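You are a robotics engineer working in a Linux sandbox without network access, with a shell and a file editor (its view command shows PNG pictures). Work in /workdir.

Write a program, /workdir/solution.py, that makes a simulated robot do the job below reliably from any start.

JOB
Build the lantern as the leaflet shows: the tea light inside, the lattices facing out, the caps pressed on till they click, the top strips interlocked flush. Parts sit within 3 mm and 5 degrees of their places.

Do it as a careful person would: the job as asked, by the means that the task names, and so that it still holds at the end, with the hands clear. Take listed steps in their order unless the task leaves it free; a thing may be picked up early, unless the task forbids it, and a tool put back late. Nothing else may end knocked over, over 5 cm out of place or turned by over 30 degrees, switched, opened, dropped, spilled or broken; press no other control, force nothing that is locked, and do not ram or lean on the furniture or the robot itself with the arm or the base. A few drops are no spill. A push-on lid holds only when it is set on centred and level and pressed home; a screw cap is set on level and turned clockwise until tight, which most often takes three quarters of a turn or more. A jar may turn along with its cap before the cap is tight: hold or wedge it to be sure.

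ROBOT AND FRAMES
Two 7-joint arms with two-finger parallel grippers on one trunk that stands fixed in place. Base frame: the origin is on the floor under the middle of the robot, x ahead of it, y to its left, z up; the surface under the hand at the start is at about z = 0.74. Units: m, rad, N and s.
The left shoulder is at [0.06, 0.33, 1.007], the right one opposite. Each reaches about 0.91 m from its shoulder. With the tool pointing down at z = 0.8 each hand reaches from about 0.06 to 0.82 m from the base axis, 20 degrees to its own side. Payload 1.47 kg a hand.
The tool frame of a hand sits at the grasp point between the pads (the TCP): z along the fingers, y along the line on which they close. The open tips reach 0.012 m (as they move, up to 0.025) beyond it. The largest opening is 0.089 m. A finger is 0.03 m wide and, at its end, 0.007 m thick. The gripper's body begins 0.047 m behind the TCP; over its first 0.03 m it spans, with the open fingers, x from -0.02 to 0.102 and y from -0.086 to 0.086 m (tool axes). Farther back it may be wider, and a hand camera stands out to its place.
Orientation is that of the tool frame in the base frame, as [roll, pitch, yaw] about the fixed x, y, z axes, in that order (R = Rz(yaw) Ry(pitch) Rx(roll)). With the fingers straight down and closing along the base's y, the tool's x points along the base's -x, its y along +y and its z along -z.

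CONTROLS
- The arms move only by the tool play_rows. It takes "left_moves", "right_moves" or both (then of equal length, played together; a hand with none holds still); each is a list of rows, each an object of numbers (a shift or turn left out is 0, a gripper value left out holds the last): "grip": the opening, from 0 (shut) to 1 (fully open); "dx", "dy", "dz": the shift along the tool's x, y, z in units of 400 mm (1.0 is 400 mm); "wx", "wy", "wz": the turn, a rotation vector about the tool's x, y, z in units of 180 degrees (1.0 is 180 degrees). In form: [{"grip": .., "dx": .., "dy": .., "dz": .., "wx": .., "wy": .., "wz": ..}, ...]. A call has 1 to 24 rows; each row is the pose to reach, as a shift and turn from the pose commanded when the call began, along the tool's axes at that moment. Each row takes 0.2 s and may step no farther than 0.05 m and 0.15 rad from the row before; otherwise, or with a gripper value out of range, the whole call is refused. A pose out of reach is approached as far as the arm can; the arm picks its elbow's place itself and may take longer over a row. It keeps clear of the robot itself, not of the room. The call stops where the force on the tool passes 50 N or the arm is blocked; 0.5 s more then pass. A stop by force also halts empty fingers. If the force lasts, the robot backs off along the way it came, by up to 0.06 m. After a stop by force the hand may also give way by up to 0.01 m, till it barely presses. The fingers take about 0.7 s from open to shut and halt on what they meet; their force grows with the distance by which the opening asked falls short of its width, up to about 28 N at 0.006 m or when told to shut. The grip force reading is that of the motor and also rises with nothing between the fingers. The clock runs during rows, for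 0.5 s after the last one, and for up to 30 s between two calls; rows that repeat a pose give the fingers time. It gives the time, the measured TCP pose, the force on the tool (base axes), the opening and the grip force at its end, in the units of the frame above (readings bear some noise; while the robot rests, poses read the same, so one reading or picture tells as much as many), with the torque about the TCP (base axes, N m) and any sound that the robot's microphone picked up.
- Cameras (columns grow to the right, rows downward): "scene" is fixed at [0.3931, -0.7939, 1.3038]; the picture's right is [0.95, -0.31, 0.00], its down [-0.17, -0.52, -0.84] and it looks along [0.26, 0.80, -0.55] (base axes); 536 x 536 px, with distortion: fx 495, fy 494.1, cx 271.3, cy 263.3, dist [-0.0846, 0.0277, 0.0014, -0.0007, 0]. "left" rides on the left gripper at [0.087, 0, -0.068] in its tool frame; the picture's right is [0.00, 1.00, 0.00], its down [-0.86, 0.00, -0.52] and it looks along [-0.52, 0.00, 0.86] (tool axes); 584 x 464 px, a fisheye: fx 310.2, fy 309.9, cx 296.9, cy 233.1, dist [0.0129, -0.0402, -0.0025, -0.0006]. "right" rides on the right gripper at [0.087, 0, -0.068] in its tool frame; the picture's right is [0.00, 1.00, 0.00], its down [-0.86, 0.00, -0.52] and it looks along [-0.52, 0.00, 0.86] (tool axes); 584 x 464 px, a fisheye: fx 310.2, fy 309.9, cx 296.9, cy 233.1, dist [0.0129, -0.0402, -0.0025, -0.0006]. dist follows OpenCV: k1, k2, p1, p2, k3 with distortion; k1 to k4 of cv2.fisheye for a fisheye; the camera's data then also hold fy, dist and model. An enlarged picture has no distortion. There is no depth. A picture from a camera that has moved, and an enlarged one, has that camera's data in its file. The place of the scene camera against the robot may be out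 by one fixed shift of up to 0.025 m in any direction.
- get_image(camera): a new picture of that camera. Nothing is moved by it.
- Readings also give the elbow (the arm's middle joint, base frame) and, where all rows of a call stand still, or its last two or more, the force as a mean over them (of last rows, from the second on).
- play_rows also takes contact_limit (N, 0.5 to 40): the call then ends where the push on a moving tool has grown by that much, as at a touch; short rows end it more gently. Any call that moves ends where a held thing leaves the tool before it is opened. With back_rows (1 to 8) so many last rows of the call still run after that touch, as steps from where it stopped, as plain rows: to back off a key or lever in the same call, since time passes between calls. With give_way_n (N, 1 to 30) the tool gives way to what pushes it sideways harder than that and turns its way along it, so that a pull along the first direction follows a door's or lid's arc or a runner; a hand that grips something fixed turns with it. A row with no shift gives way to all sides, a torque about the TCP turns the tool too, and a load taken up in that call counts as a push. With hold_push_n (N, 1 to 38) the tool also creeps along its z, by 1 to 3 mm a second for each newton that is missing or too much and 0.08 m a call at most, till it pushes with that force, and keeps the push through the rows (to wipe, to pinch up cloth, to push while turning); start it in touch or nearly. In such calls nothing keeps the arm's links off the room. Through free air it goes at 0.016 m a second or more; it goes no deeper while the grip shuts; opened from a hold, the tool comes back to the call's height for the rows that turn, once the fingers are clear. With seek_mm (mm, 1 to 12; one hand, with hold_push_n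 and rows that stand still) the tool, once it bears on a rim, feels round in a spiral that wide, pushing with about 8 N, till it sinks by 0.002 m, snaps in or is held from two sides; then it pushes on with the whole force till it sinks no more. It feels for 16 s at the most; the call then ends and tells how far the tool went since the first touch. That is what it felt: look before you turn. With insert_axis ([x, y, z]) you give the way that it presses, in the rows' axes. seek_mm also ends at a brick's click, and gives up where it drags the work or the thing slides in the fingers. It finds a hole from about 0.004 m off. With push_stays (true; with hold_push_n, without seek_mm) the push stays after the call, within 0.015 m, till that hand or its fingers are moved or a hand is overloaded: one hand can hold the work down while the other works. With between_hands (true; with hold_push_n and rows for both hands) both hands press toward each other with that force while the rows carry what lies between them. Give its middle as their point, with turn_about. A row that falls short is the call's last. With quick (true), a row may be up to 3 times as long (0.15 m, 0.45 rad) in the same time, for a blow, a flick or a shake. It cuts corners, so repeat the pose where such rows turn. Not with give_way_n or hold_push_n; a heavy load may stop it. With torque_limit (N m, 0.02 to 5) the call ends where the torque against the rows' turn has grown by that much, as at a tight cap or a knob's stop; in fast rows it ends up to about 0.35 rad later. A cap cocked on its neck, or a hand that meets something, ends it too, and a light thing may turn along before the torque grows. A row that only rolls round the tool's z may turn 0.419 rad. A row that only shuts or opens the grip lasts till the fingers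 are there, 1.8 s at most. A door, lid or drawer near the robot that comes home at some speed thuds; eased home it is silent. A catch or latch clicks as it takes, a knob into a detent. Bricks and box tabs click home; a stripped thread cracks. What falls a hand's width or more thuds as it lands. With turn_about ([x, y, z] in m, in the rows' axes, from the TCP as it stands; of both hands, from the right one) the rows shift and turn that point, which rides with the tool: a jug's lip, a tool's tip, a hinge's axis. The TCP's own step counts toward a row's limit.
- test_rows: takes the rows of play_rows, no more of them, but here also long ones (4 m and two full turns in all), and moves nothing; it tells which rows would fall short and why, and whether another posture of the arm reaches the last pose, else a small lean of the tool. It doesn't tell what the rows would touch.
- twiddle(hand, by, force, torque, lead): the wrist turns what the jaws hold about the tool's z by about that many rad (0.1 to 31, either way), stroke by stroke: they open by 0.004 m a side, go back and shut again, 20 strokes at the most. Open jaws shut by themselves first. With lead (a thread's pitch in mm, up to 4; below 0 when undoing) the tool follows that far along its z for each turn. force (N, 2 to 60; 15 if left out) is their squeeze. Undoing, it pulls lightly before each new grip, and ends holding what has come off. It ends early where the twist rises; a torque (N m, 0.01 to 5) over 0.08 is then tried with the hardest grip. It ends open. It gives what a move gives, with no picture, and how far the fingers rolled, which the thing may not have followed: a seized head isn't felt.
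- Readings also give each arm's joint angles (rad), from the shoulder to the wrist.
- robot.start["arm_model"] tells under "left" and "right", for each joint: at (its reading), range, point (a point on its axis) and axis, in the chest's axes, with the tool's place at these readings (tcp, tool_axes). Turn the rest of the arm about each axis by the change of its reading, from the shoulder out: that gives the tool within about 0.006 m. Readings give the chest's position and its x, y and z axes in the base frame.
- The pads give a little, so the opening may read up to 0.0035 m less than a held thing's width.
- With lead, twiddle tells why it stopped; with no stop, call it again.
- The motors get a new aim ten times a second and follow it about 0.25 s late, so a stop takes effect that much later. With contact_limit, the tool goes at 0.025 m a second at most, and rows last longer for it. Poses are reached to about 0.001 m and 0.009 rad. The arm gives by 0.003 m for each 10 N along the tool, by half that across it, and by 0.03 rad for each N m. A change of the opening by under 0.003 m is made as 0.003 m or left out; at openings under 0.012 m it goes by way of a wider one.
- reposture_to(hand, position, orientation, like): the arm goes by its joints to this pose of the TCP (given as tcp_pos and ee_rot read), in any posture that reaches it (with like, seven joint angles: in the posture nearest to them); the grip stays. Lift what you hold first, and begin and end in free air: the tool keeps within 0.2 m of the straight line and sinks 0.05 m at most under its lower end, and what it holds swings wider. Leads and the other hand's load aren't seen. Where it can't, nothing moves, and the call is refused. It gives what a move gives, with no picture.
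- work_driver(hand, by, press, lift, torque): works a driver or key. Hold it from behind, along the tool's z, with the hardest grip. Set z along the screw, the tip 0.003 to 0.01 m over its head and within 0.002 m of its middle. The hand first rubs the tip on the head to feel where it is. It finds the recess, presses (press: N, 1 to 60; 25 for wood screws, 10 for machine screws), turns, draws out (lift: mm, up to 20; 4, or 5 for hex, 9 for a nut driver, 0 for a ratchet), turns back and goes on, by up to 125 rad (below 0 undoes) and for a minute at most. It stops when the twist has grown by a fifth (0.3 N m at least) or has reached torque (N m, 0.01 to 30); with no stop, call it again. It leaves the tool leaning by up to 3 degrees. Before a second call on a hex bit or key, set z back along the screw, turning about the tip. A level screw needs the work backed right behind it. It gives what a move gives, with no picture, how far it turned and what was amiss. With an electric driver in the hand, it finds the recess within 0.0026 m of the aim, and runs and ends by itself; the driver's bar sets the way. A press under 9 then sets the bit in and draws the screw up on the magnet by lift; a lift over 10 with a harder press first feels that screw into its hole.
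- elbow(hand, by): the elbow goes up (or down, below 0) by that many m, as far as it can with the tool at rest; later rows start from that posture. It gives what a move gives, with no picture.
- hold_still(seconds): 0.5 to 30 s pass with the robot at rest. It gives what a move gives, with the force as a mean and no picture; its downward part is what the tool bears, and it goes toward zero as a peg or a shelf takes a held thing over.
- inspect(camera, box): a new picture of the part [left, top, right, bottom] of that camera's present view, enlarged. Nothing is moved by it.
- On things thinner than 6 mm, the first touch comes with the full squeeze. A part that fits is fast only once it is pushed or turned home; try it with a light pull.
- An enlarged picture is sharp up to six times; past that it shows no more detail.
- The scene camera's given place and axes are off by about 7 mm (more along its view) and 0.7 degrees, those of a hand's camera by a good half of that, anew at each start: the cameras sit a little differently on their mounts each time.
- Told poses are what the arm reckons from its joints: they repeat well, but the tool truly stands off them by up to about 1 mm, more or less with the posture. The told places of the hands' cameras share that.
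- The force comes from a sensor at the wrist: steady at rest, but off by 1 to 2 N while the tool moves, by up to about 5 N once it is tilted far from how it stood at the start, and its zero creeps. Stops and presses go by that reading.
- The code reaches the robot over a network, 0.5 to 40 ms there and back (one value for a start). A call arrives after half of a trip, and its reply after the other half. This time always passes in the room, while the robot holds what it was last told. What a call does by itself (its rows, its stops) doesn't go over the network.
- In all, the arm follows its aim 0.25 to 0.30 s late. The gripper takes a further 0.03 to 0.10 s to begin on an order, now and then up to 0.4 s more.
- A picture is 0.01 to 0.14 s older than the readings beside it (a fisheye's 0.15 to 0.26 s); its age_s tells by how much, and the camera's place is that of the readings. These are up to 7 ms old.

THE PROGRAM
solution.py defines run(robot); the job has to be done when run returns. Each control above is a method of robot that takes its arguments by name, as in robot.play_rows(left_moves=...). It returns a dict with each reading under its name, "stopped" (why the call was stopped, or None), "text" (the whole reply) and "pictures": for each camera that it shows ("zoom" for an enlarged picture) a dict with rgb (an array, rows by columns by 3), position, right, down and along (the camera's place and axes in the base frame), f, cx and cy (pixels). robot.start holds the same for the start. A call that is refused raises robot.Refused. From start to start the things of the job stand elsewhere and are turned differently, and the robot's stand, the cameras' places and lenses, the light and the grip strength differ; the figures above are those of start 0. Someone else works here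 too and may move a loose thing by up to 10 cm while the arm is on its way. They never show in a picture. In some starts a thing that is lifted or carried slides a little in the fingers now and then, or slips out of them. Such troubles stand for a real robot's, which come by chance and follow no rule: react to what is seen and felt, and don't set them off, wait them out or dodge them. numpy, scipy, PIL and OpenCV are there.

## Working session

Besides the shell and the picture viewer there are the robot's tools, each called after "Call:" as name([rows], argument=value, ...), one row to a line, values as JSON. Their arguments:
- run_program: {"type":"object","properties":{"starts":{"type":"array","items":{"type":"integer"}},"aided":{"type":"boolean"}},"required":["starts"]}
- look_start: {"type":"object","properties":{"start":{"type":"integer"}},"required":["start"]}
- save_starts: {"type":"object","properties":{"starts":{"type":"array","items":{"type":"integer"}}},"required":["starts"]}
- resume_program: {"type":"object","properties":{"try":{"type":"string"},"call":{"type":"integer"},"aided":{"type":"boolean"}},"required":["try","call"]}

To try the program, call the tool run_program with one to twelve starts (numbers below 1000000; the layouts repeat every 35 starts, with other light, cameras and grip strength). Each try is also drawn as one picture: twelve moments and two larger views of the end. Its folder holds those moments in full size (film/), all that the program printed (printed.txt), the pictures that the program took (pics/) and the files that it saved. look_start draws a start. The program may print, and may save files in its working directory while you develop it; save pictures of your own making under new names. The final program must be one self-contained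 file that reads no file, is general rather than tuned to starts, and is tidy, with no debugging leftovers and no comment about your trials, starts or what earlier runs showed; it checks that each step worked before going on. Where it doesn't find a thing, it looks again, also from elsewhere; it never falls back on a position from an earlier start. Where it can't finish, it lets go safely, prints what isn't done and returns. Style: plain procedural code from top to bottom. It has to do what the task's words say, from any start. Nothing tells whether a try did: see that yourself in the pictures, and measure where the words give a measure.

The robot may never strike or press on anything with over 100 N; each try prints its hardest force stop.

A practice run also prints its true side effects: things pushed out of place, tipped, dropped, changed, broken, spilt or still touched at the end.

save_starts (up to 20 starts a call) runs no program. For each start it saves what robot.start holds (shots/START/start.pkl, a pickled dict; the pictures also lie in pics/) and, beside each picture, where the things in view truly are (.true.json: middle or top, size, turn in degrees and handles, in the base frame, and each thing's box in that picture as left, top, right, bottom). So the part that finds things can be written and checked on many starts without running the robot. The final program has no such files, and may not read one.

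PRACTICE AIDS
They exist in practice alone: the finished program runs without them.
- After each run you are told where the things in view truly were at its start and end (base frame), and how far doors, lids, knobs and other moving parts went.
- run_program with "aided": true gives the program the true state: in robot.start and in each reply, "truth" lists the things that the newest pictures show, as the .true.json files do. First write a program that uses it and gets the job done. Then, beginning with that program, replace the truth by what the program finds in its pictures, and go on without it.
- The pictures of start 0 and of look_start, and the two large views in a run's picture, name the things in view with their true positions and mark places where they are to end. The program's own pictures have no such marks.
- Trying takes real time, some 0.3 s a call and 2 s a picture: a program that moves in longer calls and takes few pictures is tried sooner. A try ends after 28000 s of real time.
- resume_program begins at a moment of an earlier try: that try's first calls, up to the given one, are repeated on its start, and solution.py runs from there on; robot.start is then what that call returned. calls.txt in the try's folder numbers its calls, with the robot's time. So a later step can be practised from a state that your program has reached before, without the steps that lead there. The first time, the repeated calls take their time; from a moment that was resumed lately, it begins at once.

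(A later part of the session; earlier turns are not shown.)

```bash
cd /workdir && ls src tmp | head -150 && wc -l src/*.py && cat src/k_lost.py
```

```text
src:
a_geom.py
b_shapes.py
c_fit.py
d_arm.py
e_map.py
f_find.py
g_move.py
h_look.py
i_plan.py
j_work.py
k_lost.py
l_right.py
z_run.py

tmp:
a.txt
b.txt
base.py
build.sh
cal008.pkl
calls.py
dev.py
drops.py
e.py
e1.py
e2.py
ed.py
ends.py
faces.pkl
fallen_019_start79.pkl
fallen_020_start82.pkl
fallen_023_start115.pkl
fallen_023_start127.pkl
final.py
final_036.py
final_054.py
final_060.py
final_064.py
final_066.py
final_073.py
fr.jpg
l.txt
last055.jpg
m.png
m0.png
m2.png
m3.png
m_a.txt
m_b.txt
m_new.txt
m_old.txt
metro.py
mock.py
mock_19.pkl
mock_198.pkl
mock_417.pkl
mock_496.pkl
mock_513.pkl
mock_59.pkl
mock_r.py
mont.py
msum.py
o.png
o1.txt
o1a.txt
o2.txt
o2a.txt
p.py
p1.py
p2.py
p3.py
p4.py
r1.py
r2.py
rec.sh
src_a
src_before_recovery
src_m
src_v10
src_v11
src_v12
src_v13
src_v14
src_v2
src_v3
src_v4
src_v5
src_v6
src_v7
src_v8
src_v9
stats.py
strips.pkl
t1.py
t10.py
t11.py
t12.py
t13.py
t14.py
t15.py
t16.py
t2.py
t20.py
t21.py
t22.py
t23.py
t24.py
t25.py
t26.py
t3.py
t30.py
t31.py
t32.py
t33.py
t34.py
t35.py
t36.py
t37.py
t38.py
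t39.py
t4.py
t40.py
t41.py
t42.py
t43.py
t43b.py
t44.py
t45.py
t46.py
t47.py
t48.py
t5.py
t50.py
t51.py
t52.py
t53.py
t54.py
t55.py
t56.py
t57.py
t58.py
t59.py
t6.py
t60.py
t7.py
t70.py
t71.py
t72.py
t8.py
    74 src/a_geom.py
   140 src/b_shapes.py
   176 src/c_fit.py
   103 src/d_arm.py
    72 src/e_map.py
   121 src/f_find.py
   202 src/g_move.py
   248 src/h_look.py
   189 src/i_plan.py
   509 src/j_work.py
   365 src/k_lost.py
   270 src/l_right.py
   105 src/z_run.py
  2574 total


# ---------------------------------------------------------------- finding a part that has gone astray

COLOUR_LOW, COLOUR_STEP, COLOUR_BINS = np.array([-0.3, -1.0, -2.4]), np.array([0.04, 0.04, 0.2]), (40, 40, 20)
VOXEL = 4 * MM
OTHER_STRIP = {"lower strip": "upper strip", "upper strip": "lower strip"}
STRIP_OVER = pose(UP * 16 * MM, turn((np.pi, 0, 0)))


def sight_lines(picture):
    """The directions in which every second pixel looks."""
    rows, columns = np.indices(picture["rgb"].shape[:2])[:, ::2, ::2]
    offsets = np.dstack([columns - picture["cx"], rows - picture["cy"]])
    angles = np.linspace(0, 1.2, 200)
    radii = pixels(picture, np.c_[np.sin(angles), 0 * angles, np.cos(angles)])[:, 0] - picture["cx"]
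    angle = np.interp(np.linalg.norm(offsets, axis=2), radii, angles)
    return np.dstack([unit(offsets) * np.sin(angle)[..., None], np.cos(angle)]) @ picture["camera"][:3, :3].T


def expected_view(picture):
    """What every second pixel should show, by all that is known: its distance, and a mask for each name of a thing."""
    eye, rays = picture["camera"][:3, 3], sight_lines(picture)
    depth = (cell["table"] - eye[2]) / np.minimum(rays[..., 2], -0.01)
    labels = on_table(eye + depth[..., None] * rays, 0).astype(int)
    things = [(k, [B]) for k, B in enumerate(cell["fixtures"])] + [("hand", placed(np.eye(4), picture["screens"], 0.004))]
    things += [(part["kind"].split()[-1], solid(part)) for part in cell["parts"] if not part.get("lost")]
    names = ["beyond", "table"] + list({name: None for name, _ in things})
    for name, boxes in things:
        for T, half in boxes:
            way = T[:3, 3] - eye
            cone = rays @ way > np.sqrt(way @ way - half @ half) if way @ way > half @ half else np.ones_like(depth, bool)
            hits = ray_hits(eye, rays[cone], T, half)
            labels[cone] = np.where(hits < depth[cone], names.index(name), labels[cone])
            depth[cone] = np.minimum(hits, depth[cone])
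    return depth, {name: labels == k for k, name in enumerate(names) if name != "hand"}


def colour_bins(picture):
    bins = np.clip((tints(picture)[::2, ::2, [0, 2, 3]] - COLOUR_LOW) / COLOUR_STEP, 0, np.array(COLOUR_BINS) - 1)
    return np.ravel_multi_index(np.moveaxis(bins.astype(int), -1, 0), COLOUR_BINS)


def learn_colours(pictures):
    """For each name of a thing, how common each colour is on it."""
    counts = {}
    for picture in pictures:
        bins = colour_bins(picture)
        for name, mask in expected_view(picture)[1].items():
            counts[name] = counts.get(name, 0) + np.bincount(bins[ndimage.binary_erosion(mask)], minlength=np.prod(COLOUR_BINS))
    return {name: ndimage.gaussian_filter(count.reshape(COLOUR_BINS) / max(count.sum(), 1), (0.8, 0.8, 1.6)).ravel()
            for name, count in counts.items()}


def evidence(kind, pictures, points):
    """For points in space, from 1 if all pictures show this kind's colours there in place of the expected ones, to -1.
    The colours of the latest survey are expected too (the racks' emptied holes), if the part is too small to have tinged them."""
    own, latest = cell["colours"][kind.split()[-1]] + 5e-5, cell["latest colours"] if kind in SMALL else {}
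    total, count = np.zeros(points.shape[:-1]), np.zeros(points.shape[:-1])
    for picture in pictures:
        (depth, masks), bins = expected_view(picture), colour_bins(picture)
        votes, counted = np.zeros(depth.shape), np.zeros(depth.shape)
        for name, mask in masks.items():
            usual = (cell["colours"][name] + latest.get(name, cell["colours"][name])) / 2
            vote = np.clip(np.log(own[bins] / (usual[bins] + 2e-5)) / 2.5, -1, 1)
            inner = ndimage.binary_erosion(mask, iterations=2)
            votes += np.where(inner, vote, np.minimum(vote, 0.2)) * mask
            counted += mask * (0.3 if name == "beyond" else 1.0)
        votes *= np.where(votes < 0, 2, 1)
        for slab in (slice(k, k + 10) for k in range(0, len(points), 10)):
            local = apply(inverse(picture["camera"]), points[slab])
            uv = pixels(picture, local)
            shown = inside(picture, uv) & (local[..., 2] > 0.45 * np.linalg.norm(local, axis=-1))
            column, row = np.round(uv[shown] / 2).astype(int).T
            distance = np.linalg.norm(local[shown], axis=1)
            weight = counted[row, column] * (distance < depth[row, column]) * (0.3 / distance) ** 2
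            total[slab][shown] += weight * votes[row, column]
            count[slab][shown] += weight
    return np.maximum((total - 0.2) / (count + 0.5), -1)


def grid(low, high, step):
    return np.stack(np.meshgrid(*(np.arange(a, b, step) for a, b in zip(low, high)), indexing="ij"), axis=-1)


def middle_of(kind):
    points = corners(SHAPES[kind]["boxes"])
    return (points.min(axis=0) + points.max(axis=0)) / 2


def size_of(kind):
    """How far a part reaches from its middle."""
    return np.linalg.norm(corners(SHAPES[kind]["boxes"]) - middle_of(kind), axis=1).max()


def body_points(kind, count=120):
    """Points spread through a part's solid, about its middle."""
    boxes, random = SHAPES[kind]["boxes"], np.random.default_rng(0)
    volumes = np.array([half.prod() for _, half in boxes])
    chosen = random.choice(len(boxes), count, p=volumes / volumes.sum())
    return np.array([apply(boxes[k][0], boxes[k][1] * np.sin(random.uniform(-2, 2, 3))) for k in chosen]) - middle_of(kind)


def likely_spots(part, pictures):
    """The middles of the lumps of this part's colours that nothing accounts for, the likeliest first."""
    ground = map_points(cell["table"])[cell["area"]]
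    points = grid(ground.min(axis=0) + UP * 0.003, ground.max(axis=0) + UP * 0.21, 1.5 * VOXEL)
    signs = evidence(part["kind"], pictures, points) * on_table(points, 0)
    labels, count = ndimage.label(signs > 0.25, np.ones((3, 3, 3)))
    index = np.arange(count) + 1
    spots = points[0, 0, 0] + 1.5 * VOXEL * np.reshape(ndimage.center_of_mass(signs, labels, index), (-1, 3))
    worth = np.sqrt(ndimage.sum(signs - 0.2, labels, index)) / (0.3 + np.linalg.norm(spots[:, :2] - part["pose"][:2, 3], axis=1))
    print("  spots", spots[np.argsort(-worth)[:3]].round(3).tolist(), np.sort(worth)[::-1][:3])
    return spots[np.argsort(-worth)]


def likely_poses(kind, pictures, spot):
    """How well a part can fill what the pictures show near the spot, and the poses that do so: different ones of any
    slant, the best first, and then the best for each way in which it can rest on the table."""
    body, size, random = body_points(kind), size_of(kind), np.random.default_rng(0)
    step = min(VOXEL, size / 10)
    points = grid(spot - 1.5 * size - 0.02, spot + 1.5 * size + 0.02, step)
    signs = np.where(points[..., 2] < cell["table"], -1, evidence(kind, pictures, points))

    def filling(middles, turns):
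        at = (middles[:, None] + body @ turns.transpose(0, 2, 1) - points[0, 0, 0]) / step
        return ndimage.map_coordinates(signs, np.moveaxis(at, -1, 0), order=1, cval=-1).mean(axis=1)

    def climb(middles, turns, shifts, swings, counts):
        scores = filling(middles, turns)
        for count, scale in zip(counts, (0.25, 0.15, 0.08, 0.04)):
            best = np.argsort(-scores)[:count]
            middles, turns, scores = middles[best], turns[best], scores[best]
            for _ in range(15):
                moved = middles + 0.6 * scale * size * random.normal(size=(count, 3)) * shifts
                turned = turn(scale * random.normal(size=(count, 3)) * swings) @ turns
                new = filling(moved, turned)
                better = new > scores
                middles[better], turns[better], scores[better] = moved[better], turned[better], new[better]
        return [(scores[k], pose(middles[k] - turns[k] @ middle_of(kind), turns[k])) for k in np.argsort(-scores)]

    chance = np.maximum(ndimage.gaussian_filter(signs, 1).ravel(), 0) ** 2 + 1e-9
    middles = random.choice(points.reshape(-1, 3), 6000, p=chance / chance.sum())
    turns = Rotation.from_quat(random.normal(size=(6000, 4))).as_matrix()
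    slanted, poses = climb(middles, turns, 1, 1, (1500, 600, 400, 300)), []
    top = slanted[0][0]
    for score, T in slanted:
        if score > top - 0.4 * max(top, 0.3) and len(poses) < 40 and all(np.linalg.norm(T[:3, 2] - other[:3, 2]) > 0.35 for other in poses):
            poses.append(T)
    for up in [UP, (1, 0, 0)] + [(0, 1, 0)] * (kind == "panel" or kind.endswith("strip")):
        rest = laid(kind, np.eye(4), np.array(up))
        lying = np.c_[middles[:1000, :2], np.full(1000, apply(rest, middle_of(kind))[2])]
        poses.append(climb(lying, turn(UP * random.uniform(0, 7, (1000, 1))) @ rest[:3, :3], 1 - UP, UP, (100, 60, 30, 20))[0][1])
    print("  filling", top.round(2), len(poses))
    return top, poses


def poses_on_base(pictures):
    """Poses in which a post may lie on the base, where its colour does not give it away: those whose edges show best."""
    middle, found = apply(the_base()["pose"], UP * 0.022), []
    shifts = grid((-0.072, -0.072, 0), (0.073, 0.073, 0.001), 0.004).reshape(-1, 3) @ the_base()["pose"][:3, :3].T
    for yaw in np.arange(72) * 5 * DEG:
        T = shifted(resting("post", turn(UP * yaw) @ turn((0, np.pi / 2, 0)), middle[:2]), UP * 0.022)
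        scores = np.zeros(len(shifts))
        for picture in pictures:
            points, normals, weights = (values[::3] for values in visible_edges(picture, SHAPES["post"], T, []))
            if len(points):
                scores += edge_values(picture, 0, project(picture, apply(T, points) + shifts[:, None]), normals) @ weights / weights.sum()
        found += [(scores[k], shifted(T, shifts[k])) for k in np.argsort(-scores)[:40]]
    poses = []
    for _, T in sorted(found, key=lambda guess: -guess[0]):
        if (len(poses) < 20 and not any(near(T, other, 0.008, 6 * DEG) for other in poses)
                and gaps([T], SHAPES["post"]["boxes"], obstacles())[0] > -0.004):
            poses.append(T)
    return poses


def turned_over(kind, T):
    """Poses that fill nearly the same room as T."""
    quarters = {"post": [(0, 0, spin) for spin in (0.25, 0.5, 0.75, 1, 2, 3)] + [(2, 0, 0)], "panel": [(0, 1, 0)], "frame": [(2, 0, 0)]}.get(kind, [(2, 0, 0)])
    quarters += [(1, 0, 0), (-1, 0, 0)] * kind.endswith("strip")
    return [T @ pose(middle_of(kind), turn(np.array(quarter) * np.pi / 2)) @ pose(-middle_of(kind)) for quarter in quarters]


def fit_views(part, guess, pictures, search, level_only=False):
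    """Fit a part that may lie in any way to several pictures in turn. Returns its pose and mean match."""
    kind, T, matches = part["kind"], guess, []
    swing = np.clip(0.12 / size_of(kind), 2, 8)
    spread = np.array([2, 2, 0.8, 0.15, 0.15, swing] if level_only else [2, 2, 2, swing, swing, 0.01 if kind in ROUND else swing])
    for scale, picture in itertools.product((1, 0.4), pictures):
        pivot = pose(apply(T, middle_of(kind)), None if level_only else T[:3, :3])
        T, match = fit_shape(picture, SHAPES[kind], T, scale * spread, screens_for(picture, part), pivot, search and scale == 1)
        matches.append(match)
    return T, np.mean(sorted(matches[len(pictures):])[-3:])


def hole_seen(T, pictures):
    """From 1 if the pictures show a dark hole where a cap at T has it, to -1 if they show none; 0 if it is turned away."""
    circle = np.array([(np.cos(angle), np.sin(angle), 0) for angle in np.arange(12) * np.pi / 6]) * MM
    votes = []
    for picture in pictures:
        if dot(unit(picture["camera"][:3, 3] - T[:3, 3]), T[:3, 2]) < -0.4:
            colours = from_above(picture, picture["rgb"], apply(T, np.array([3 * circle, 7.3 * circle])), 0)
            hole, rim = np.log(np.median(colours.mean(axis=2), axis=1) + 8)
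            votes.append(np.clip((rim - hole - 0.2) / 0.2, -1, 1))
    return np.mean(votes or [0])


def best_pose(part, guesses, pictures):
    """The pose that matches the pictures best, from among the guesses, their look-alikes and the rests near them; with its
    worth. A pose counts for less if it sinks into things, floats or is another part's, and for more if it lies squarely."""
    kind, others = part["kind"], obstacles(part)
    supports = [B for B in others if not any(B is sheet for sheet in cell["leaflet"])]
    taken = [apply(other["pose"], middle_of(other["kind"])) for other in cell["parts"]
             if other is not part and not other.get("lost") and other["kind"].split()[-1] == kind.split()[-1]]

    def worth(fit):
        T, match = fit
        sunk = cell["table"] - corners(placed(T, SHAPES[kind]["boxes"]))[:, 2].min()
        afloat = gaps([T], SHAPES[kind]["boxes"], supports)[0]
        buried = -gaps([T], SHAPES[kind]["boxes"], others)[0] * (abs(T[2, 2]) < 0.98)
        twin = any(np.linalg.norm(apply(T, middle_of(kind)) - middle) < min(0.1 * size_of(kind) + 0.002, 0.006) for middle in taken)
        match += 0.15 * hole_seen(T, pictures) if kind == "cap" else 0
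        return match - 40 * max(sunk - 0.003, afloat - 0.004, 0.4 * (buried - 0.006), 0) - twin + 0.05 * (settled(kind, T) is not T)

    fits = sorted((fit_views(part, T, pictures, False) for T in guesses), key=worth, reverse=True)
    fits += [fit_views(part, T, pictures, True) for T in [T for T, _ in fits[:3]] + guesses[:3]]
    rests = [nearest_rest(kind, T) for T, _ in sorted(fits, key=worth, reverse=True)[:3]]
    fits += [fit_views(part, T, pictures, True, True) for T in rests + [T for T in guesses[-3:] if settled(kind, T) is not T]]
    best = max(fits, key=worth)
    for _ in range(3):
        before, best = best, max([best] + [fit_views(part, T, pictures, True) for T in turned_over(kind, best[0])], key=worth)
        if worth(best) < worth(before) + 0.02:
            break
    print("  fits", np.sort([worth(fit) for fit in fits])[::-1][:8], round(worth(best), 2))
    return best[0], worth(best)


def resting(kind, rotation, at=(0, 0)):
    """The pose of a part that rests on the table, turned like that, with its middle over that place."""
    lowest = (corners(SHAPES[kind]["boxes"]) @ rotation[2]).min()
    return pose(np.r_[at - (rotation @ middle_of(kind))[:2], cell["table"] - lowest], rotation)


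def laid(kind, T, up):
    """The pose of a part at T that is let down on the table with this direction of its own upward."""
    up = T[:3, :3] @ up
    return resting(kind, turn(unit(np.cross(up, UP)) * np.arccos(np.clip(up[2], -1, 1))) @ T[:3, :3], apply(T, middle_of(kind))[:2])


def nearest_rest(kind, T):
    ups = np.array([UP, unit(T[2, :3] * (1, 1, 0))]) if kind in ROUND else np.r_[np.eye(3), -np.eye(3)]
    return laid(kind, T, ups[np.argmax(ups @ T[2, :3])])


def settled(kind, T):
    """T, made exact if the part lies squarely on the table."""
    exact, points = nearest_rest(kind, T), corners(SHAPES[kind]["boxes"])
    return exact if np.linalg.norm(apply(exact, points) - apply(T, points), axis=1).max() < 2.7 * MM else T


def head_up(kind, T):
    """A panel is alike at both ends: of its two poses, the one that has the top end higher."""
    return T @ pose(2 * middle_of(kind), turn((0, np.pi, 0))) if kind == "panel" and T[2, 2] < 0 else T


def upright(part):
    return part["pose"][2, 2] > np.cos(0.3 * DEG)


def study(part, guess, surveyed=()):
    """Look from all sides at where the part may be. Returns the worth of its likeliest pose there, that pose and the pictures."""
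    kind, spot, close = part["kind"], apply(guess, middle_of(part["kind"])), []
    part.update(lost=False, pose=guess)
    for way in np.arange(4) * np.pi / 2 + cell["surveys"]:
        try:
            hand = view_from(spot, 0.2 + 0.6 * size_of(kind), (0.6 * np.cos(way), 0.6 * np.sin(way), -1))
            close.append(look(hand, corners([(pose(spot), np.array([1, 1, 0.3]) * (size_of(kind) + 0.035))])))
        except Trouble as trouble:
            print("Trouble:", trouble)
    part["lost"] = True
    if len(close) < 2:
        return 0.0, part["pose"], close
    guesses = [guess] + likely_poses(kind, close + list(surveyed), spot)[1]
    if kind == "post" and np.linalg.norm(spot - the_base()["pose"][:3, 3]) < 0.14:
        guesses[2:2] = poses_on_base(close)
    T, worth = best_pose(part, guesses, close)
    for picture in close:
        trace(picture, SHAPES[kind], screens_for(picture, part), T, T, worth, None)
    return worth, T, close


def adopt(part, worth, T, close, surveyed=()):
    """Take it that the part lies as study() has found, if that is sure enough; and tell its sides apart."""
    if worth < 0.72:
        return
    kind, T = part["kind"], head_up(part["kind"], T)
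    if kind.endswith("strip") and T[2, 2] < -0.5:
        part["kind"], T = OTHER_STRIP[kind], T @ STRIP_OVER
    part.pop("notches", None)
    part.update(lost=False, pose=settled(kind, T))
    if kind == "post":
        tell_grooves(part, close)
    if kind == "panel":
        tell_lattice(part, close + showing(part, surveyed))
    print("found", part["kind"], round(worth, 2), apply(part["pose"], middle_of(kind)).round(4).tolist(), part["pose"][2, :3], part["pose"] is T)


def examine(part):
    """Find how a part lies that has been moved; it counts as lost if it is not about where it should be."""
    adopt(part, *study(part, part["pose"]))


def ground_cells(boxes, margin):
    """The map's cells under the boxes."""
    cells = np.zeros(MAP_SIZE, np.uint8)
    for B in boxes:
        at = np.round((corners(placed(np.eye(4), [B], margin))[:, :2] - MAP_CORNER) / MAP_STEP).astype(np.int32)
        cv2.fillConvexPoly(cells, cv2.convexHull(at[:, ::-1].copy()), 1)
    return cells > 0


def find_lantern(pictures):
    """Find the base anew by its footprint."""
    base, occupied = the_base(), occupancy(pictures, cell["table"] + 7 * MM) * cell["area"]
    loose = [B for part in cell["parts"] if not part.get("lost") and "seat" not in part for B in solid(part)]
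    occupied[ground_cells(cell["fixtures"] + loose, 4 * MM) & (occupied > -0.5)] = 0
    T = take_footprint(occupied, "base", 0.55)
    if T is None:
        raise Trouble("the base is not to be found")
    turned = yaw_of(inverse(base["pose"]) @ T)
    move_lantern(T @ level(0, 0, 0, wrap(turned, np.pi / 2) - turned))
    base["lost"] = False


def find_part(part, pictures):
    """Look closely at the places where the survey's pictures show something like the part, and at the base for a post."""
    kind, last_known, best = part["kind"], part["pose"], (0.0, part["pose"], [])
    fillings = [likely_poses(kind, pictures, spot) for spot in likely_spots(part, pictures)[:4]]
    guesses = [fillings[k][1][0] for k in np.argsort([0.2 * rank - filling for rank, (filling, _) in enumerate(fillings)])]
    if kind == "post":
        guesses.insert(1, shifted(resting(kind, turn((0, np.pi / 2, 0)), the_base()["pose"][:2, 3]), UP * 0.022))
    for guess in guesses:
        best = max(best, study(part, guess, pictures), key=lambda finding: finding[0])
        if best[0] > 0.9:
            break
    adopt(part, *best, pictures)
    if part["lost"]:
        part["pose"] = last_known
        raise Trouble("the %s is not to be found" % kind)


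def find_again():
    """Survey the table anew for the parts that are not where they were."""
    pictures = survey()
    for part in cell["parts"]:
        points = apply(part["pose"], body_points(part["kind"]) + middle_of(part["kind"]))[None]
        bare = np.array([from_above(picture, tints(picture)[..., 1], points, -1)[0] for picture in pictures]) > 0.03
        if "seat" not in part and (bare.sum(axis=0) >= 2).mean() > 0.4:
            part["lost"] = True
    if the_base().get("lost"):
        find_lantern(pictures)
    cell["latest colours"] = learn_colours(pictures)
    for part in [part for part in cell["parts"] if part.get("lost")]:
        find_part(part, pictures)
```

```bash
cd /workdir && cat tmp/t83.py; echo ------; cat tmp/t84.py; echo -----; cat tmp/final.py; diff -r src tmp/src_v14
```

```text
import glob,pickle,sys,json,numpy as np
from PIL import Image
for _f in sorted(glob.glob('src/*.py')): exec(compile(open(_f).read(),_f,'exec'))
np.set_printoptions(precision=3,suppress=True,linewidth=170)
cell.update(pickle.load(open('runs/077_start17511/snap_0046.pkl','rb')))
cell['reading']=[q for n,a,q in pickle.load(open('runs/077_start17511/log.pkl','rb')) if 'left_tcp_pos' in q][-1]
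P=[p for p in of_kind('panel') if 'seat' not in p][0]; P['lost']=True
def load(name,hand):
    d='runs/073_start17511/pics/'+name
    pic=json.load(open(d+'.json')); pic={k:(np.array(v) if isinstance(v,list) else v) for k,v in pic.items()}
    pic['rgb']=np.array(Image.open(d+'.png').convert('RGB'))
    if 'zoom' not in name:
        for k in ('fy','dist','model'): pic.setdefault(k,cell['lens'][hand][k])
        pic['camera']=told_camera(pic)@cell['camera_fix'][hand]
        pic['tool']=told_camera(pic)@inverse(cell['mount'][hand]); pic['screens']=finger_screens(pic['tool'],FULL_OPENING)
    else:
        pic['camera']=told_camera(pic)@cell['camera_fix'][hand]; pic['screens']=[]
    return pic
sv=[load('%d_right'%k,'right') for k in (349,351,353,355,358,360,362,364)]+[load('%d_left'%k,'left') for k in (367,369,371,373,375,378,380,382)]
close=[load('%d_zoom'%k,h) for k,h in zip((384,386,388,391),sys.argv[1].split(','))]
spots=likely_spots(P,sv)
top,poses=likely_poses('panel',sv,spots[0]); print(poses[0])
spot=apply(poses[0],middle_of('panel'))
guesses=[poses[0]]+likely_poses('panel',close+sv,spot)[1]
for g in guesses: print('  g',apply(g,middle_of('panel')),g[:3,2],round(fit_views(P,g,close,True)[1],2))
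T,w=best_pose(P,guesses,close); print(w); print(T, apply(T,middle_of('panel')))
pickle.dump(T,open('tmp/tipped.pkl','wb'))
out=Image.new('RGB',(1600,800))
for k,pic in enumerate(close+[load(n,'left') for n in ('394_left','404_zoom','413_zoom','419_zoom')]):
    im=pic['rgb'].copy()
    if k<4:
        p,n,wt=visible_edges(pic,SHAPES['panel'],T,[])
        for u in project(pic,apply(T,p)): cv2.circle(im,(int(u[0]),int(u[1])),1,(255,0,0),-1)
    i=Image.fromarray(im); i.thumbnail((400,400)); out.paste(i,((k%4)*400,(k//4)*400))
out.save('tmp/v.png')
------
exec(open('tmp/t83.py').read().split("spots=likely_spots")[0].replace("sys.argv[1]","'left,left,left,left'"))
print([ (B[0][:3,3],B[1]) for B in cell['leaflet']])
for names in (('394_left','396_zoom','398_zoom','400_left'),('402_left','404_zoom','406_zoom','408_left'),('411_left','413_zoom','415_zoom','417_left')):
    cl=[load(n,'left') for n in names]
    # the point that all look at
    A=sum(np.eye(3)-np.outer(p['camera'][:3,2],p['camera'][:3,2]) for p in cl if 'tool' in p)
    sp=[p['camera'][:3,3]+p['camera'][:3,2]*(0.2+0.6*size_of('panel')) for p in cl if 'tool' in p]
    spot=np.mean(sp,axis=0); print(sp)
    g=likely_poses('panel',sv,spot)[1][:1]+likely_poses('panel',cl+sv,spot)[1]
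    T,w=best_pose(P,g,cl); print(w,apply(T,middle_of('panel')),T[2,:3],gaps([T],SHAPES['panel']['boxes'],cell['leaflet']))
T=head_up('panel',pickle.load(open('tmp/tipped.pkl','rb')))
for flip in (0,np.pi):
    P.update(pose=T@level(0,0,0,flip),lost=False)
    r=plan_fit(P); print('fit',r and (r['hand'],r['grasp']['cost']))
    r=plan_regrip(P); print('regrip',r and (r['hand'],r['grasp']['cost']))
-----
"""Build solution.py from src/ without the development hooks."""
import re, glob, ast
text = "".join(open(p).read() for p in sorted(glob.glob("/workdir/src/*.py")))
text = text.replace('def trace(*a):\n    pass\n\n\n', '')
text = text.replace('    for picture in close:\n        trace(', '        trace(')
keep = ('print("Trouble:', 'print("The lantern', 'print("Not fitted', 'print("Caps not')
lines = [l for l in text.split("\n") if not (l.strip().startswith("trace(") or l.strip().startswith("print(") and not l.strip().startswith(keep))]
text = "\n".join(lines)
ast.parse(text)
open("/workdir/solution.py", "w").write(text)
print(len(lines), "lines; longest", max(map(len, lines)))
diff -r src/g_move.py tmp/src_v14/g_move.py
101,103c101
<     """A free way for the hand and its load while the fingers go to that opening, or None. As a post or a panel may slide
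<     down in the fingers, its way lies that much higher where the arm allows, and ends over the goal."""
<     start, held = cell["command"][hand], cell["held"].get(hand)
---
>     """A free way for the hand and its load while the fingers go to that opening, or None."""
105,113c103
<     surroundings = max(opening(hand), width or 0), obstacles(held), load_of(hand) + closing
<     stops = find_way(hand, start, goal, *surroundings)
<     if stops and held and held["kind"] in ("post", "panel"):
<         higher = [shifted(T, UP * next((rise for rise in (0.035, 0.025, 0.015) if ease(hand, shifted(T, UP * rise)) > 0.08), 0))
<                   for T in [start] + stops]
<         poses = np.array([T for a, b in zip([start] + higher, higher) for T in between(hand, a, b, 0.012, 0.07)])
<         if ease(hand, poses).min() > min(0.05, ease(hand, start) - 0.02) and room(hand, poses, *surroundings).min() > 1.5 * MM:
<             return higher
<     return stops
---
>     return find_way(hand, cell["command"][hand], goal, max(opening(hand), width or 0), obstacles(cell["held"].get(hand)), load_of(hand) + closing)
diff -r src/j_work.py tmp/src_v14/j_work.py
190c190
<         there = np.linalg.norm(shift * (1, 1, 0.05)) < tolerance and not crooked
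---
>         there = np.linalg.norm(shift[:2]) < tolerance and not crooked
289a290
>     rise = LIFT.get(part["kind"], 0.01)
291,292c292,293
<     travel(hand, shifted(part["origin"], UP * LIFT.get(part["kind"], 0.01)) @ inverse(part["grip"]))
<     feel(hand, UP * (part["origin"][2, 3] - part["pose"][2, 3] - 0.004), 4)
---
>     travel(hand, shifted(part["origin"], UP * rise) @ inverse(part["grip"]))
>     feel(hand, -UP * (rise + 0.004), 4)
```

```bash
cd /workdir && grep -n "leaflet" src/*.py && grep -n "def gaps" -A22 src/*.py && cat src/g_move.py
```

```text
src/f_find.py:4:FOOTPRINTS = {"leaflet": (96, 211, 0), "panel rack": (113, 62, 0), "post rack": (122, 23, 0), "base": (74, 74, 0),
src/f_find.py:98:def leaflet_boxes(T):
src/f_find.py:99:    """The leaflet leans back from the front edge of its footprint."""
src/f_find.py:109:    found = {name: take_footprint(occupied, name, 0.55) for name in ("leaflet", "panel rack", "base", "frame", "post rack")}
src/f_find.py:111:    cell["leaflet"] = [] if found["leaflet"] is None else leaflet_boxes(found["leaflet"])
src/f_find.py:112:    fixtures += cell["leaflet"]
src/k_lost.py:213:    supports = [B for B in others if not any(B is sheet for sheet in cell["leaflet"])]
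src/g_move.py:33:def gaps(poses, boxes, others):
src/g_move.py-34-    """For each pose, how far the boxes that ride with it stay from the other boxes (0.03 m at most)."""
src/g_move.py-35-    if len(poses) > 400:
src/g_move.py-36-        return np.concatenate([gaps(poses[k:k + 400], boxes, others) for k in range(0, len(poses), 400)])
src/g_move.py-37-    A, a = np.asarray(poses)[:, None] @ np.array([T for T, _ in boxes]), np.array([half for _, half in boxes])
src/g_move.py-38-    B, b = np.array([T for T, _ in others]), np.array([half for _, half in others])
src/g_move.py-39-    middles = np.einsum("mji,nkmj->nkmi", B[:, :3, :3], A[:, :, None, :3, 3] - B[:, :3, 3])
src/g_move.py-40-    rough = np.linalg.norm(np.maximum(abs(middles) - b, 0), axis=-1) - np.linalg.norm(a, axis=1)[:, None]
src/g_move.py-41-    n, k, m = np.nonzero(rough < 0.03)
src/g_move.py-42-    own = A[n, k, :3, :3].transpose(0, 2, 1) @ B[m, :3, :3]
src/g_move.py-43-    crossed = unit(np.cross(np.eye(3)[:, None], own[:, None])).reshape(-1, 9, 3)
src/g_move.py-44-    axes = np.concatenate([np.broadcast_to(np.eye(3), own.shape), own, crossed], axis=1)
src/g_move.py-45-    apart = abs(dot(axes, middles[n, k, m, None])) - dot(abs(axes), b[m, None]) - dot(abs(axes @ own.transpose(0, 2, 1)), a[k, None])
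src/g_move.py-46-    result = np.full(len(A), 0.03)
src/g_move.py-47-    np.minimum.at(result, n, np.where(dot(axes, axes) > 0.5, apart, -1).max(axis=1, initial=-1))
src/g_move.py-48-    return result
src/g_move.py-49-
src/g_move.py-50-
src/g_move.py-51-def room(hand, poses, width, others, load=()):
src/g_move.py-52-    """The clearance at each pose of the hand, its load, the wrist and the forearm, which bows out to the arm's own side."""
src/g_move.py-53-    poses, forearms = np.array(poses), np.array(poses)
src/g_move.py-54-    wrist, across, slope = arm_posture(hand, poses)
src/g_move.py-55-    along = np.cos(slope)[:, None] * poses[:, :3, 2] + np.sin(slope)[:, None] * across


# ---------------------------------------------------------------- moving without touching

def tip_reach(width):
    """How far the finger tips stand beyond the TCP at this opening."""
    return 0.0253 - 0.055 + np.sqrt(0.055 ** 2 - (width / 2 - 0.0095) ** 2)


def gripper_boxes(width):
    w, tip = width / 2 / MM, tip_reach(width) / MM
    boxes = [box(-22, 22, -52, 52, -80, -47), box(-38, 38, -52, 52, -150, -80), box(-58, -35, -20, 20, -120, -80),
             box(76, 106, -16, 16, -95, -58), box(35, 100, -15, 15, -125, -80), box(-50, 50, -50, 50, -300, -150)]
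    for s in (1, -1):
        boxes += [box(-15, 15, s * w, s * (w + 7), tip - 38, tip), box(-11, 11, s * w, s * (w + 15), tip - 50, tip - 8),
                  box(-11, 11, s * w, s * (w + 30), tip - 60, tip - 33), box(-11, 11, s * w, s * (w + 48), -85, tip - 48)]
    return boxes


def solid(part):
    return placed(part["pose"], SHAPES[part["kind"]]["boxes"])


def obstacles(*spared):
    """The boxes of all that stands on the table, and of the table itself."""
    boxes = [cell["top"]] + cell["fixtures"]
    for part in cell["parts"]:
        if not part.get("lost") and not any(part is other for other in spared):
            boxes += solid(part)
    return boxes


def gaps(poses, boxes, others):
    """For each pose, how far the boxes that ride with it stay from the other boxes (0.03 m at most)."""
    if len(poses) > 400:
        return np.concatenate([gaps(poses[k:k + 400], boxes, others) for k in range(0, len(poses), 400)])
    A, a = np.asarray(poses)[:, None] @ np.array([T for T, _ in boxes]), np.array([half for _, half in boxes])
    B, b = np.array([T for T, _ in others]), np.array([half for _, half in others])
    middles = np.einsum("mji,nkmj->nkmi", B[:, :3, :3], A[:, :, None, :3, 3] - B[:, :3, 3])
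    rough = np.linalg.norm(np.maximum(abs(middles) - b, 0), axis=-1) - np.linalg.norm(a, axis=1)[:, None]
    n, k, m = np.nonzero(rough < 0.03)
    own = A[n, k, :3, :3].transpose(0, 2, 1) @ B[m, :3, :3]
    crossed = unit(np.cross(np.eye(3)[:, None], own[:, None])).reshape(-1, 9, 3)
    axes = np.concatenate([np.broadcast_to(np.eye(3), own.shape), own, crossed], axis=1)
    apart = abs(dot(axes, middles[n, k, m, None])) - dot(abs(axes), b[m, None]) - dot(abs(axes @ own.transpose(0, 2, 1)), a[k, None])
    result = np.full(len(A), 0.03)
    np.minimum.at(result, n, np.where(dot(axes, axes) > 0.5, apart, -1).max(axis=1, initial=-1))
    return result


def room(hand, poses, width, others, load=()):
    """The clearance at each pose of the hand, its load, the wrist and the forearm, which bows out to the arm's own side."""
    poses, forearms = np.array(poses), np.array(poses)
    wrist, across, slope = arm_posture(hand, poses)
    along = np.cos(slope)[:, None] * poses[:, :3, 2] + np.sin(slope)[:, None] * across
    hinge = np.cross(across, poses[:, :3, 2])
    forearms[:, :3] = np.stack([along, hinge, np.cross(along, hinge), wrist], axis=-1)
    arm = [box(*[-50, 50] * 3), box(-200, 40, 0, 95 if hand == "left" else -95, -40, 40)]
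    return np.minimum(gaps(poses, gripper_boxes(width) + list(load), others), gaps(forearms, arm, others))


def find_way(hand, start, goal, width, others, load):
    """Poses to pass on the way to the goal (the last of them), or None."""
    ends = np.array([start, goal])
    end_room, end_ease = room(hand, ends, width, others, load), ease(hand, ends)

    def free(stops, slack):
        poses = np.array([T for a, b in zip([start] + stops, stops) for T in between(hand, a, b, 0.012, 0.07)])
        if ease(hand, poses).min() < min(0.05, end_ease.min() - 0.02):
            return False
        from_ends = np.linalg.norm((poses[:, None] - ends) * (0.07, 0.07, 0.07, 1), axis=(-2, -1))
        least = np.maximum(end_room - slack, np.minimum(end_room - 0.001, 0.0015))
        needed = np.minimum(0.018, (least + 0.2 * np.maximum(from_ends - 0.03 - 5 * slack, 0)).min(axis=1))
        return all((room(hand, poses[k::4], width, others, load) > needed[k::4]).all() for k in range(min(4, len(poses))))

    def raised(T, height, spread):
        yaw, lean = yaw_and_lean(hand, T)
        inward = unit((cell["shoulder"][hand] - T[:3, 3]) * (1, 1, 0))
        place = np.r_[T[:2, 3], max(height, T[2, 3])] + spread * (0.1 * random.random() * inward + random.normal(0, 0.03, 3))
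        return aim(place, yaw, lean * (1 - spread * random.random()) - spread * 0.4 * random.random() * inward[:2])

    random = np.random.default_rng(0)
    lowest = min(start[2, 3], goal[2, 3])
    ways = [[goal]]
    if hand in cell["held"] and start[2, 3] < cell["table"] + 0.1 < goal[2, 3]:  # A part is carried no higher than it has to be.
        for share, rise in itertools.product((0.75, 0.6, 0.45, 0.3), (0.01, 0.04)):
            over = between(hand, raised(start, goal[2, 3] + rise, 0), raised(goal, goal[2, 3] + rise, 0), 0.01)
            ways.append([shifted(start, UP * (0.01 + rise)), over[int(share * len(over))], over[-1], goal])
    ways += [[raised(start, z, 0), raised(goal, z, 0), goal] for z in np.arange(lowest + 0.03, 1.15, 0.03)]
    ways += [[raised(start, z, spread), raised(goal, z, spread), goal]
             for spread in np.linspace(0.1, 1.5, 150) for z in [random.uniform(lowest, 1.17)]]
    return next((stops for slack in (0.001, 0.004, 0.012) for stops in ways if free(stops, slack)), None)


def load_of(hand):
    held = cell["held"].get(hand)
    return placed(held["grip"], SHAPES[held["kind"]]["boxes"]) if held else []


def way_to(hand, goal, width=None):
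    """A free way for the hand and its load while the fingers go to that opening, or None. As a post or a panel may slide
    down in the fingers, its way lies that much higher where the arm allows, and ends over the goal."""
    start, held = cell["command"][hand], cell["held"].get(hand)
    closing = [] if width is None or width > opening(hand) else gripper_boxes(width)[6:]
    surroundings = max(opening(hand), width or 0), obstacles(held), load_of(hand) + closing
    stops = find_way(hand, start, goal, *surroundings)
    if stops and held and held["kind"] in ("post", "panel"):
        higher = [shifted(T, UP * next((rise for rise in (0.035, 0.025, 0.015) if ease(hand, shifted(T, UP * rise)) > 0.08), 0))
                  for T in [start] + stops]
        poses = np.array([T for a, b in zip([start] + higher, higher) for T in between(hand, a, b, 0.012, 0.07)])
        if ease(hand, poses).min() > min(0.05, ease(hand, start) - 0.02) and room(hand, poses, *surroundings).min() > 1.5 * MM:
            return higher
    return stops


def follow(hand, stops, width=None):
    """Take the hand along a way. Returns whether it got to its end."""
    stopped = play(hand, [T for a, b in zip([cell["command"][hand]] + stops, stops) for T in between(hand, a, b) + [b]], width)
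    miss = to_vector(inverse(cell["command"][hand]) @ tool(hand))
    astray = np.linalg.norm(miss[:3]) > 0.008 or np.linalg.norm(miss[3:]) > 0.04
    cell["command"][hand] = cell["command"][hand] @ from_vector(miss * (1 if astray else 0.4))
    check_hold(hand)
    return not stopped and not astray


def winding(hand):
    """How far the shoulder's first joint is turned from the middle of its range."""
    return abs(cell["reading"][hand + "_joint angles"][0])


def park(hand):
    """Take the hand out to the side, and unwind its shoulder there if need be: at once, or else bit by bit."""
    T, side = PARKED[hand], 1 if hand == "left" else -1
    if np.linalg.norm(tool(hand) - T) > 0.1:
        stops = way_to(hand, T)
        if stops is None:
            raise Trouble("no free way for the %s hand" % hand)
        follow(hand, stops)
    relaxed, share = np.array([0, -0.4, 0.65 * side, 1.9, 0.25 * side, 1.55, 0]), 1.0
    for _ in range(6):
        if winding(hand) < 1.0 and np.linalg.norm(tool(hand) - T) < 0.1:
            break
        angles = np.array(cell["reading"][hand + "_joint angles"])
        print("  unwind", hand, angles, share)
        try:
            call("reposture_to", hand=hand, position=T[:3, 3].tolist(), orientation=Rotation.from_matrix(T[:3, :3]).as_euler("xyz").tolist(),
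                 like=(angles + share * (relaxed - angles)).tolist())
            cell["command"][hand], share = tool(hand), 1.0
        except Trouble:
            share /= 2
        check_hold(hand)


def travel(hand, goal, width=None):
    """Take the hand to the goal, with the other one out of the way. A goal that it misses is shunned from then on.
    The fingers go to that opening under way; in the open, if they have no room for it here; at once, if they are too wide for the goal."""
    park(other_hand(hand))
    for again in (False, True):
        if again or winding(hand) > 1.6 or width is not None and room(hand, [cell["command"][hand]], width, obstacles())[0] < 0:
            park(hand)
        if width is not None and width < opening(hand) - 0.003 and room(hand, [goal], opening(hand), obstacles())[0] < 0.01:
            set_opening(hand, width)
        stops = way_to(hand, goal, width)
        if stops is None:
            break
        if follow(hand, stops, width):
            return
    cell["missed"][hand].append(goal)
    raise Trouble("the %s hand does not get there" % hand)


def nudge(hand, change):
    """Move the hand a little, by a shift and turn in the base frame."""
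    goal = change @ cell["command"][hand]
    play(hand, between(hand, cell["command"][hand], goal, 0.012, 0.05) + [goal])
    check_hold(hand)


def feel(hand, shift, force, step=0.005):
    """Go straight on by the shift, in steps that long, and stop at a touch of that force. Returns whether there was one."""
    count = int(np.linalg.norm(shift) / step) + 1
    stopped = play(hand, [shifted(cell["command"][hand], shift * (k + 1) / count) for k in range(count)], contact_limit=force)
    check_hold(hand)
    return bool(stopped)


def set_opening(hand, width):
    play(hand, [cell["command"][hand]], width)


def check_hold(hand):
    """Keep track of the held part, and notice if it has left the fingers."""
    part = cell["held"].get(hand)
    if part:
        part["pose"] = tool(hand) @ part["grip"]
        if opening(hand) < part["thickness"] - 4 * MM or "held thing" in (cell["reading"]["stopped"] or ""):
            del cell["held"][hand]
            part["lost"] = True
            raise Trouble("the %s is not in the fingers" % part["kind"])


PARKED = {"left": aim((0.33, 0.6, 1.12), np.pi + 0.7), "right": aim((0.33, -0.6, 1.12), np.pi - 0.7)}
```

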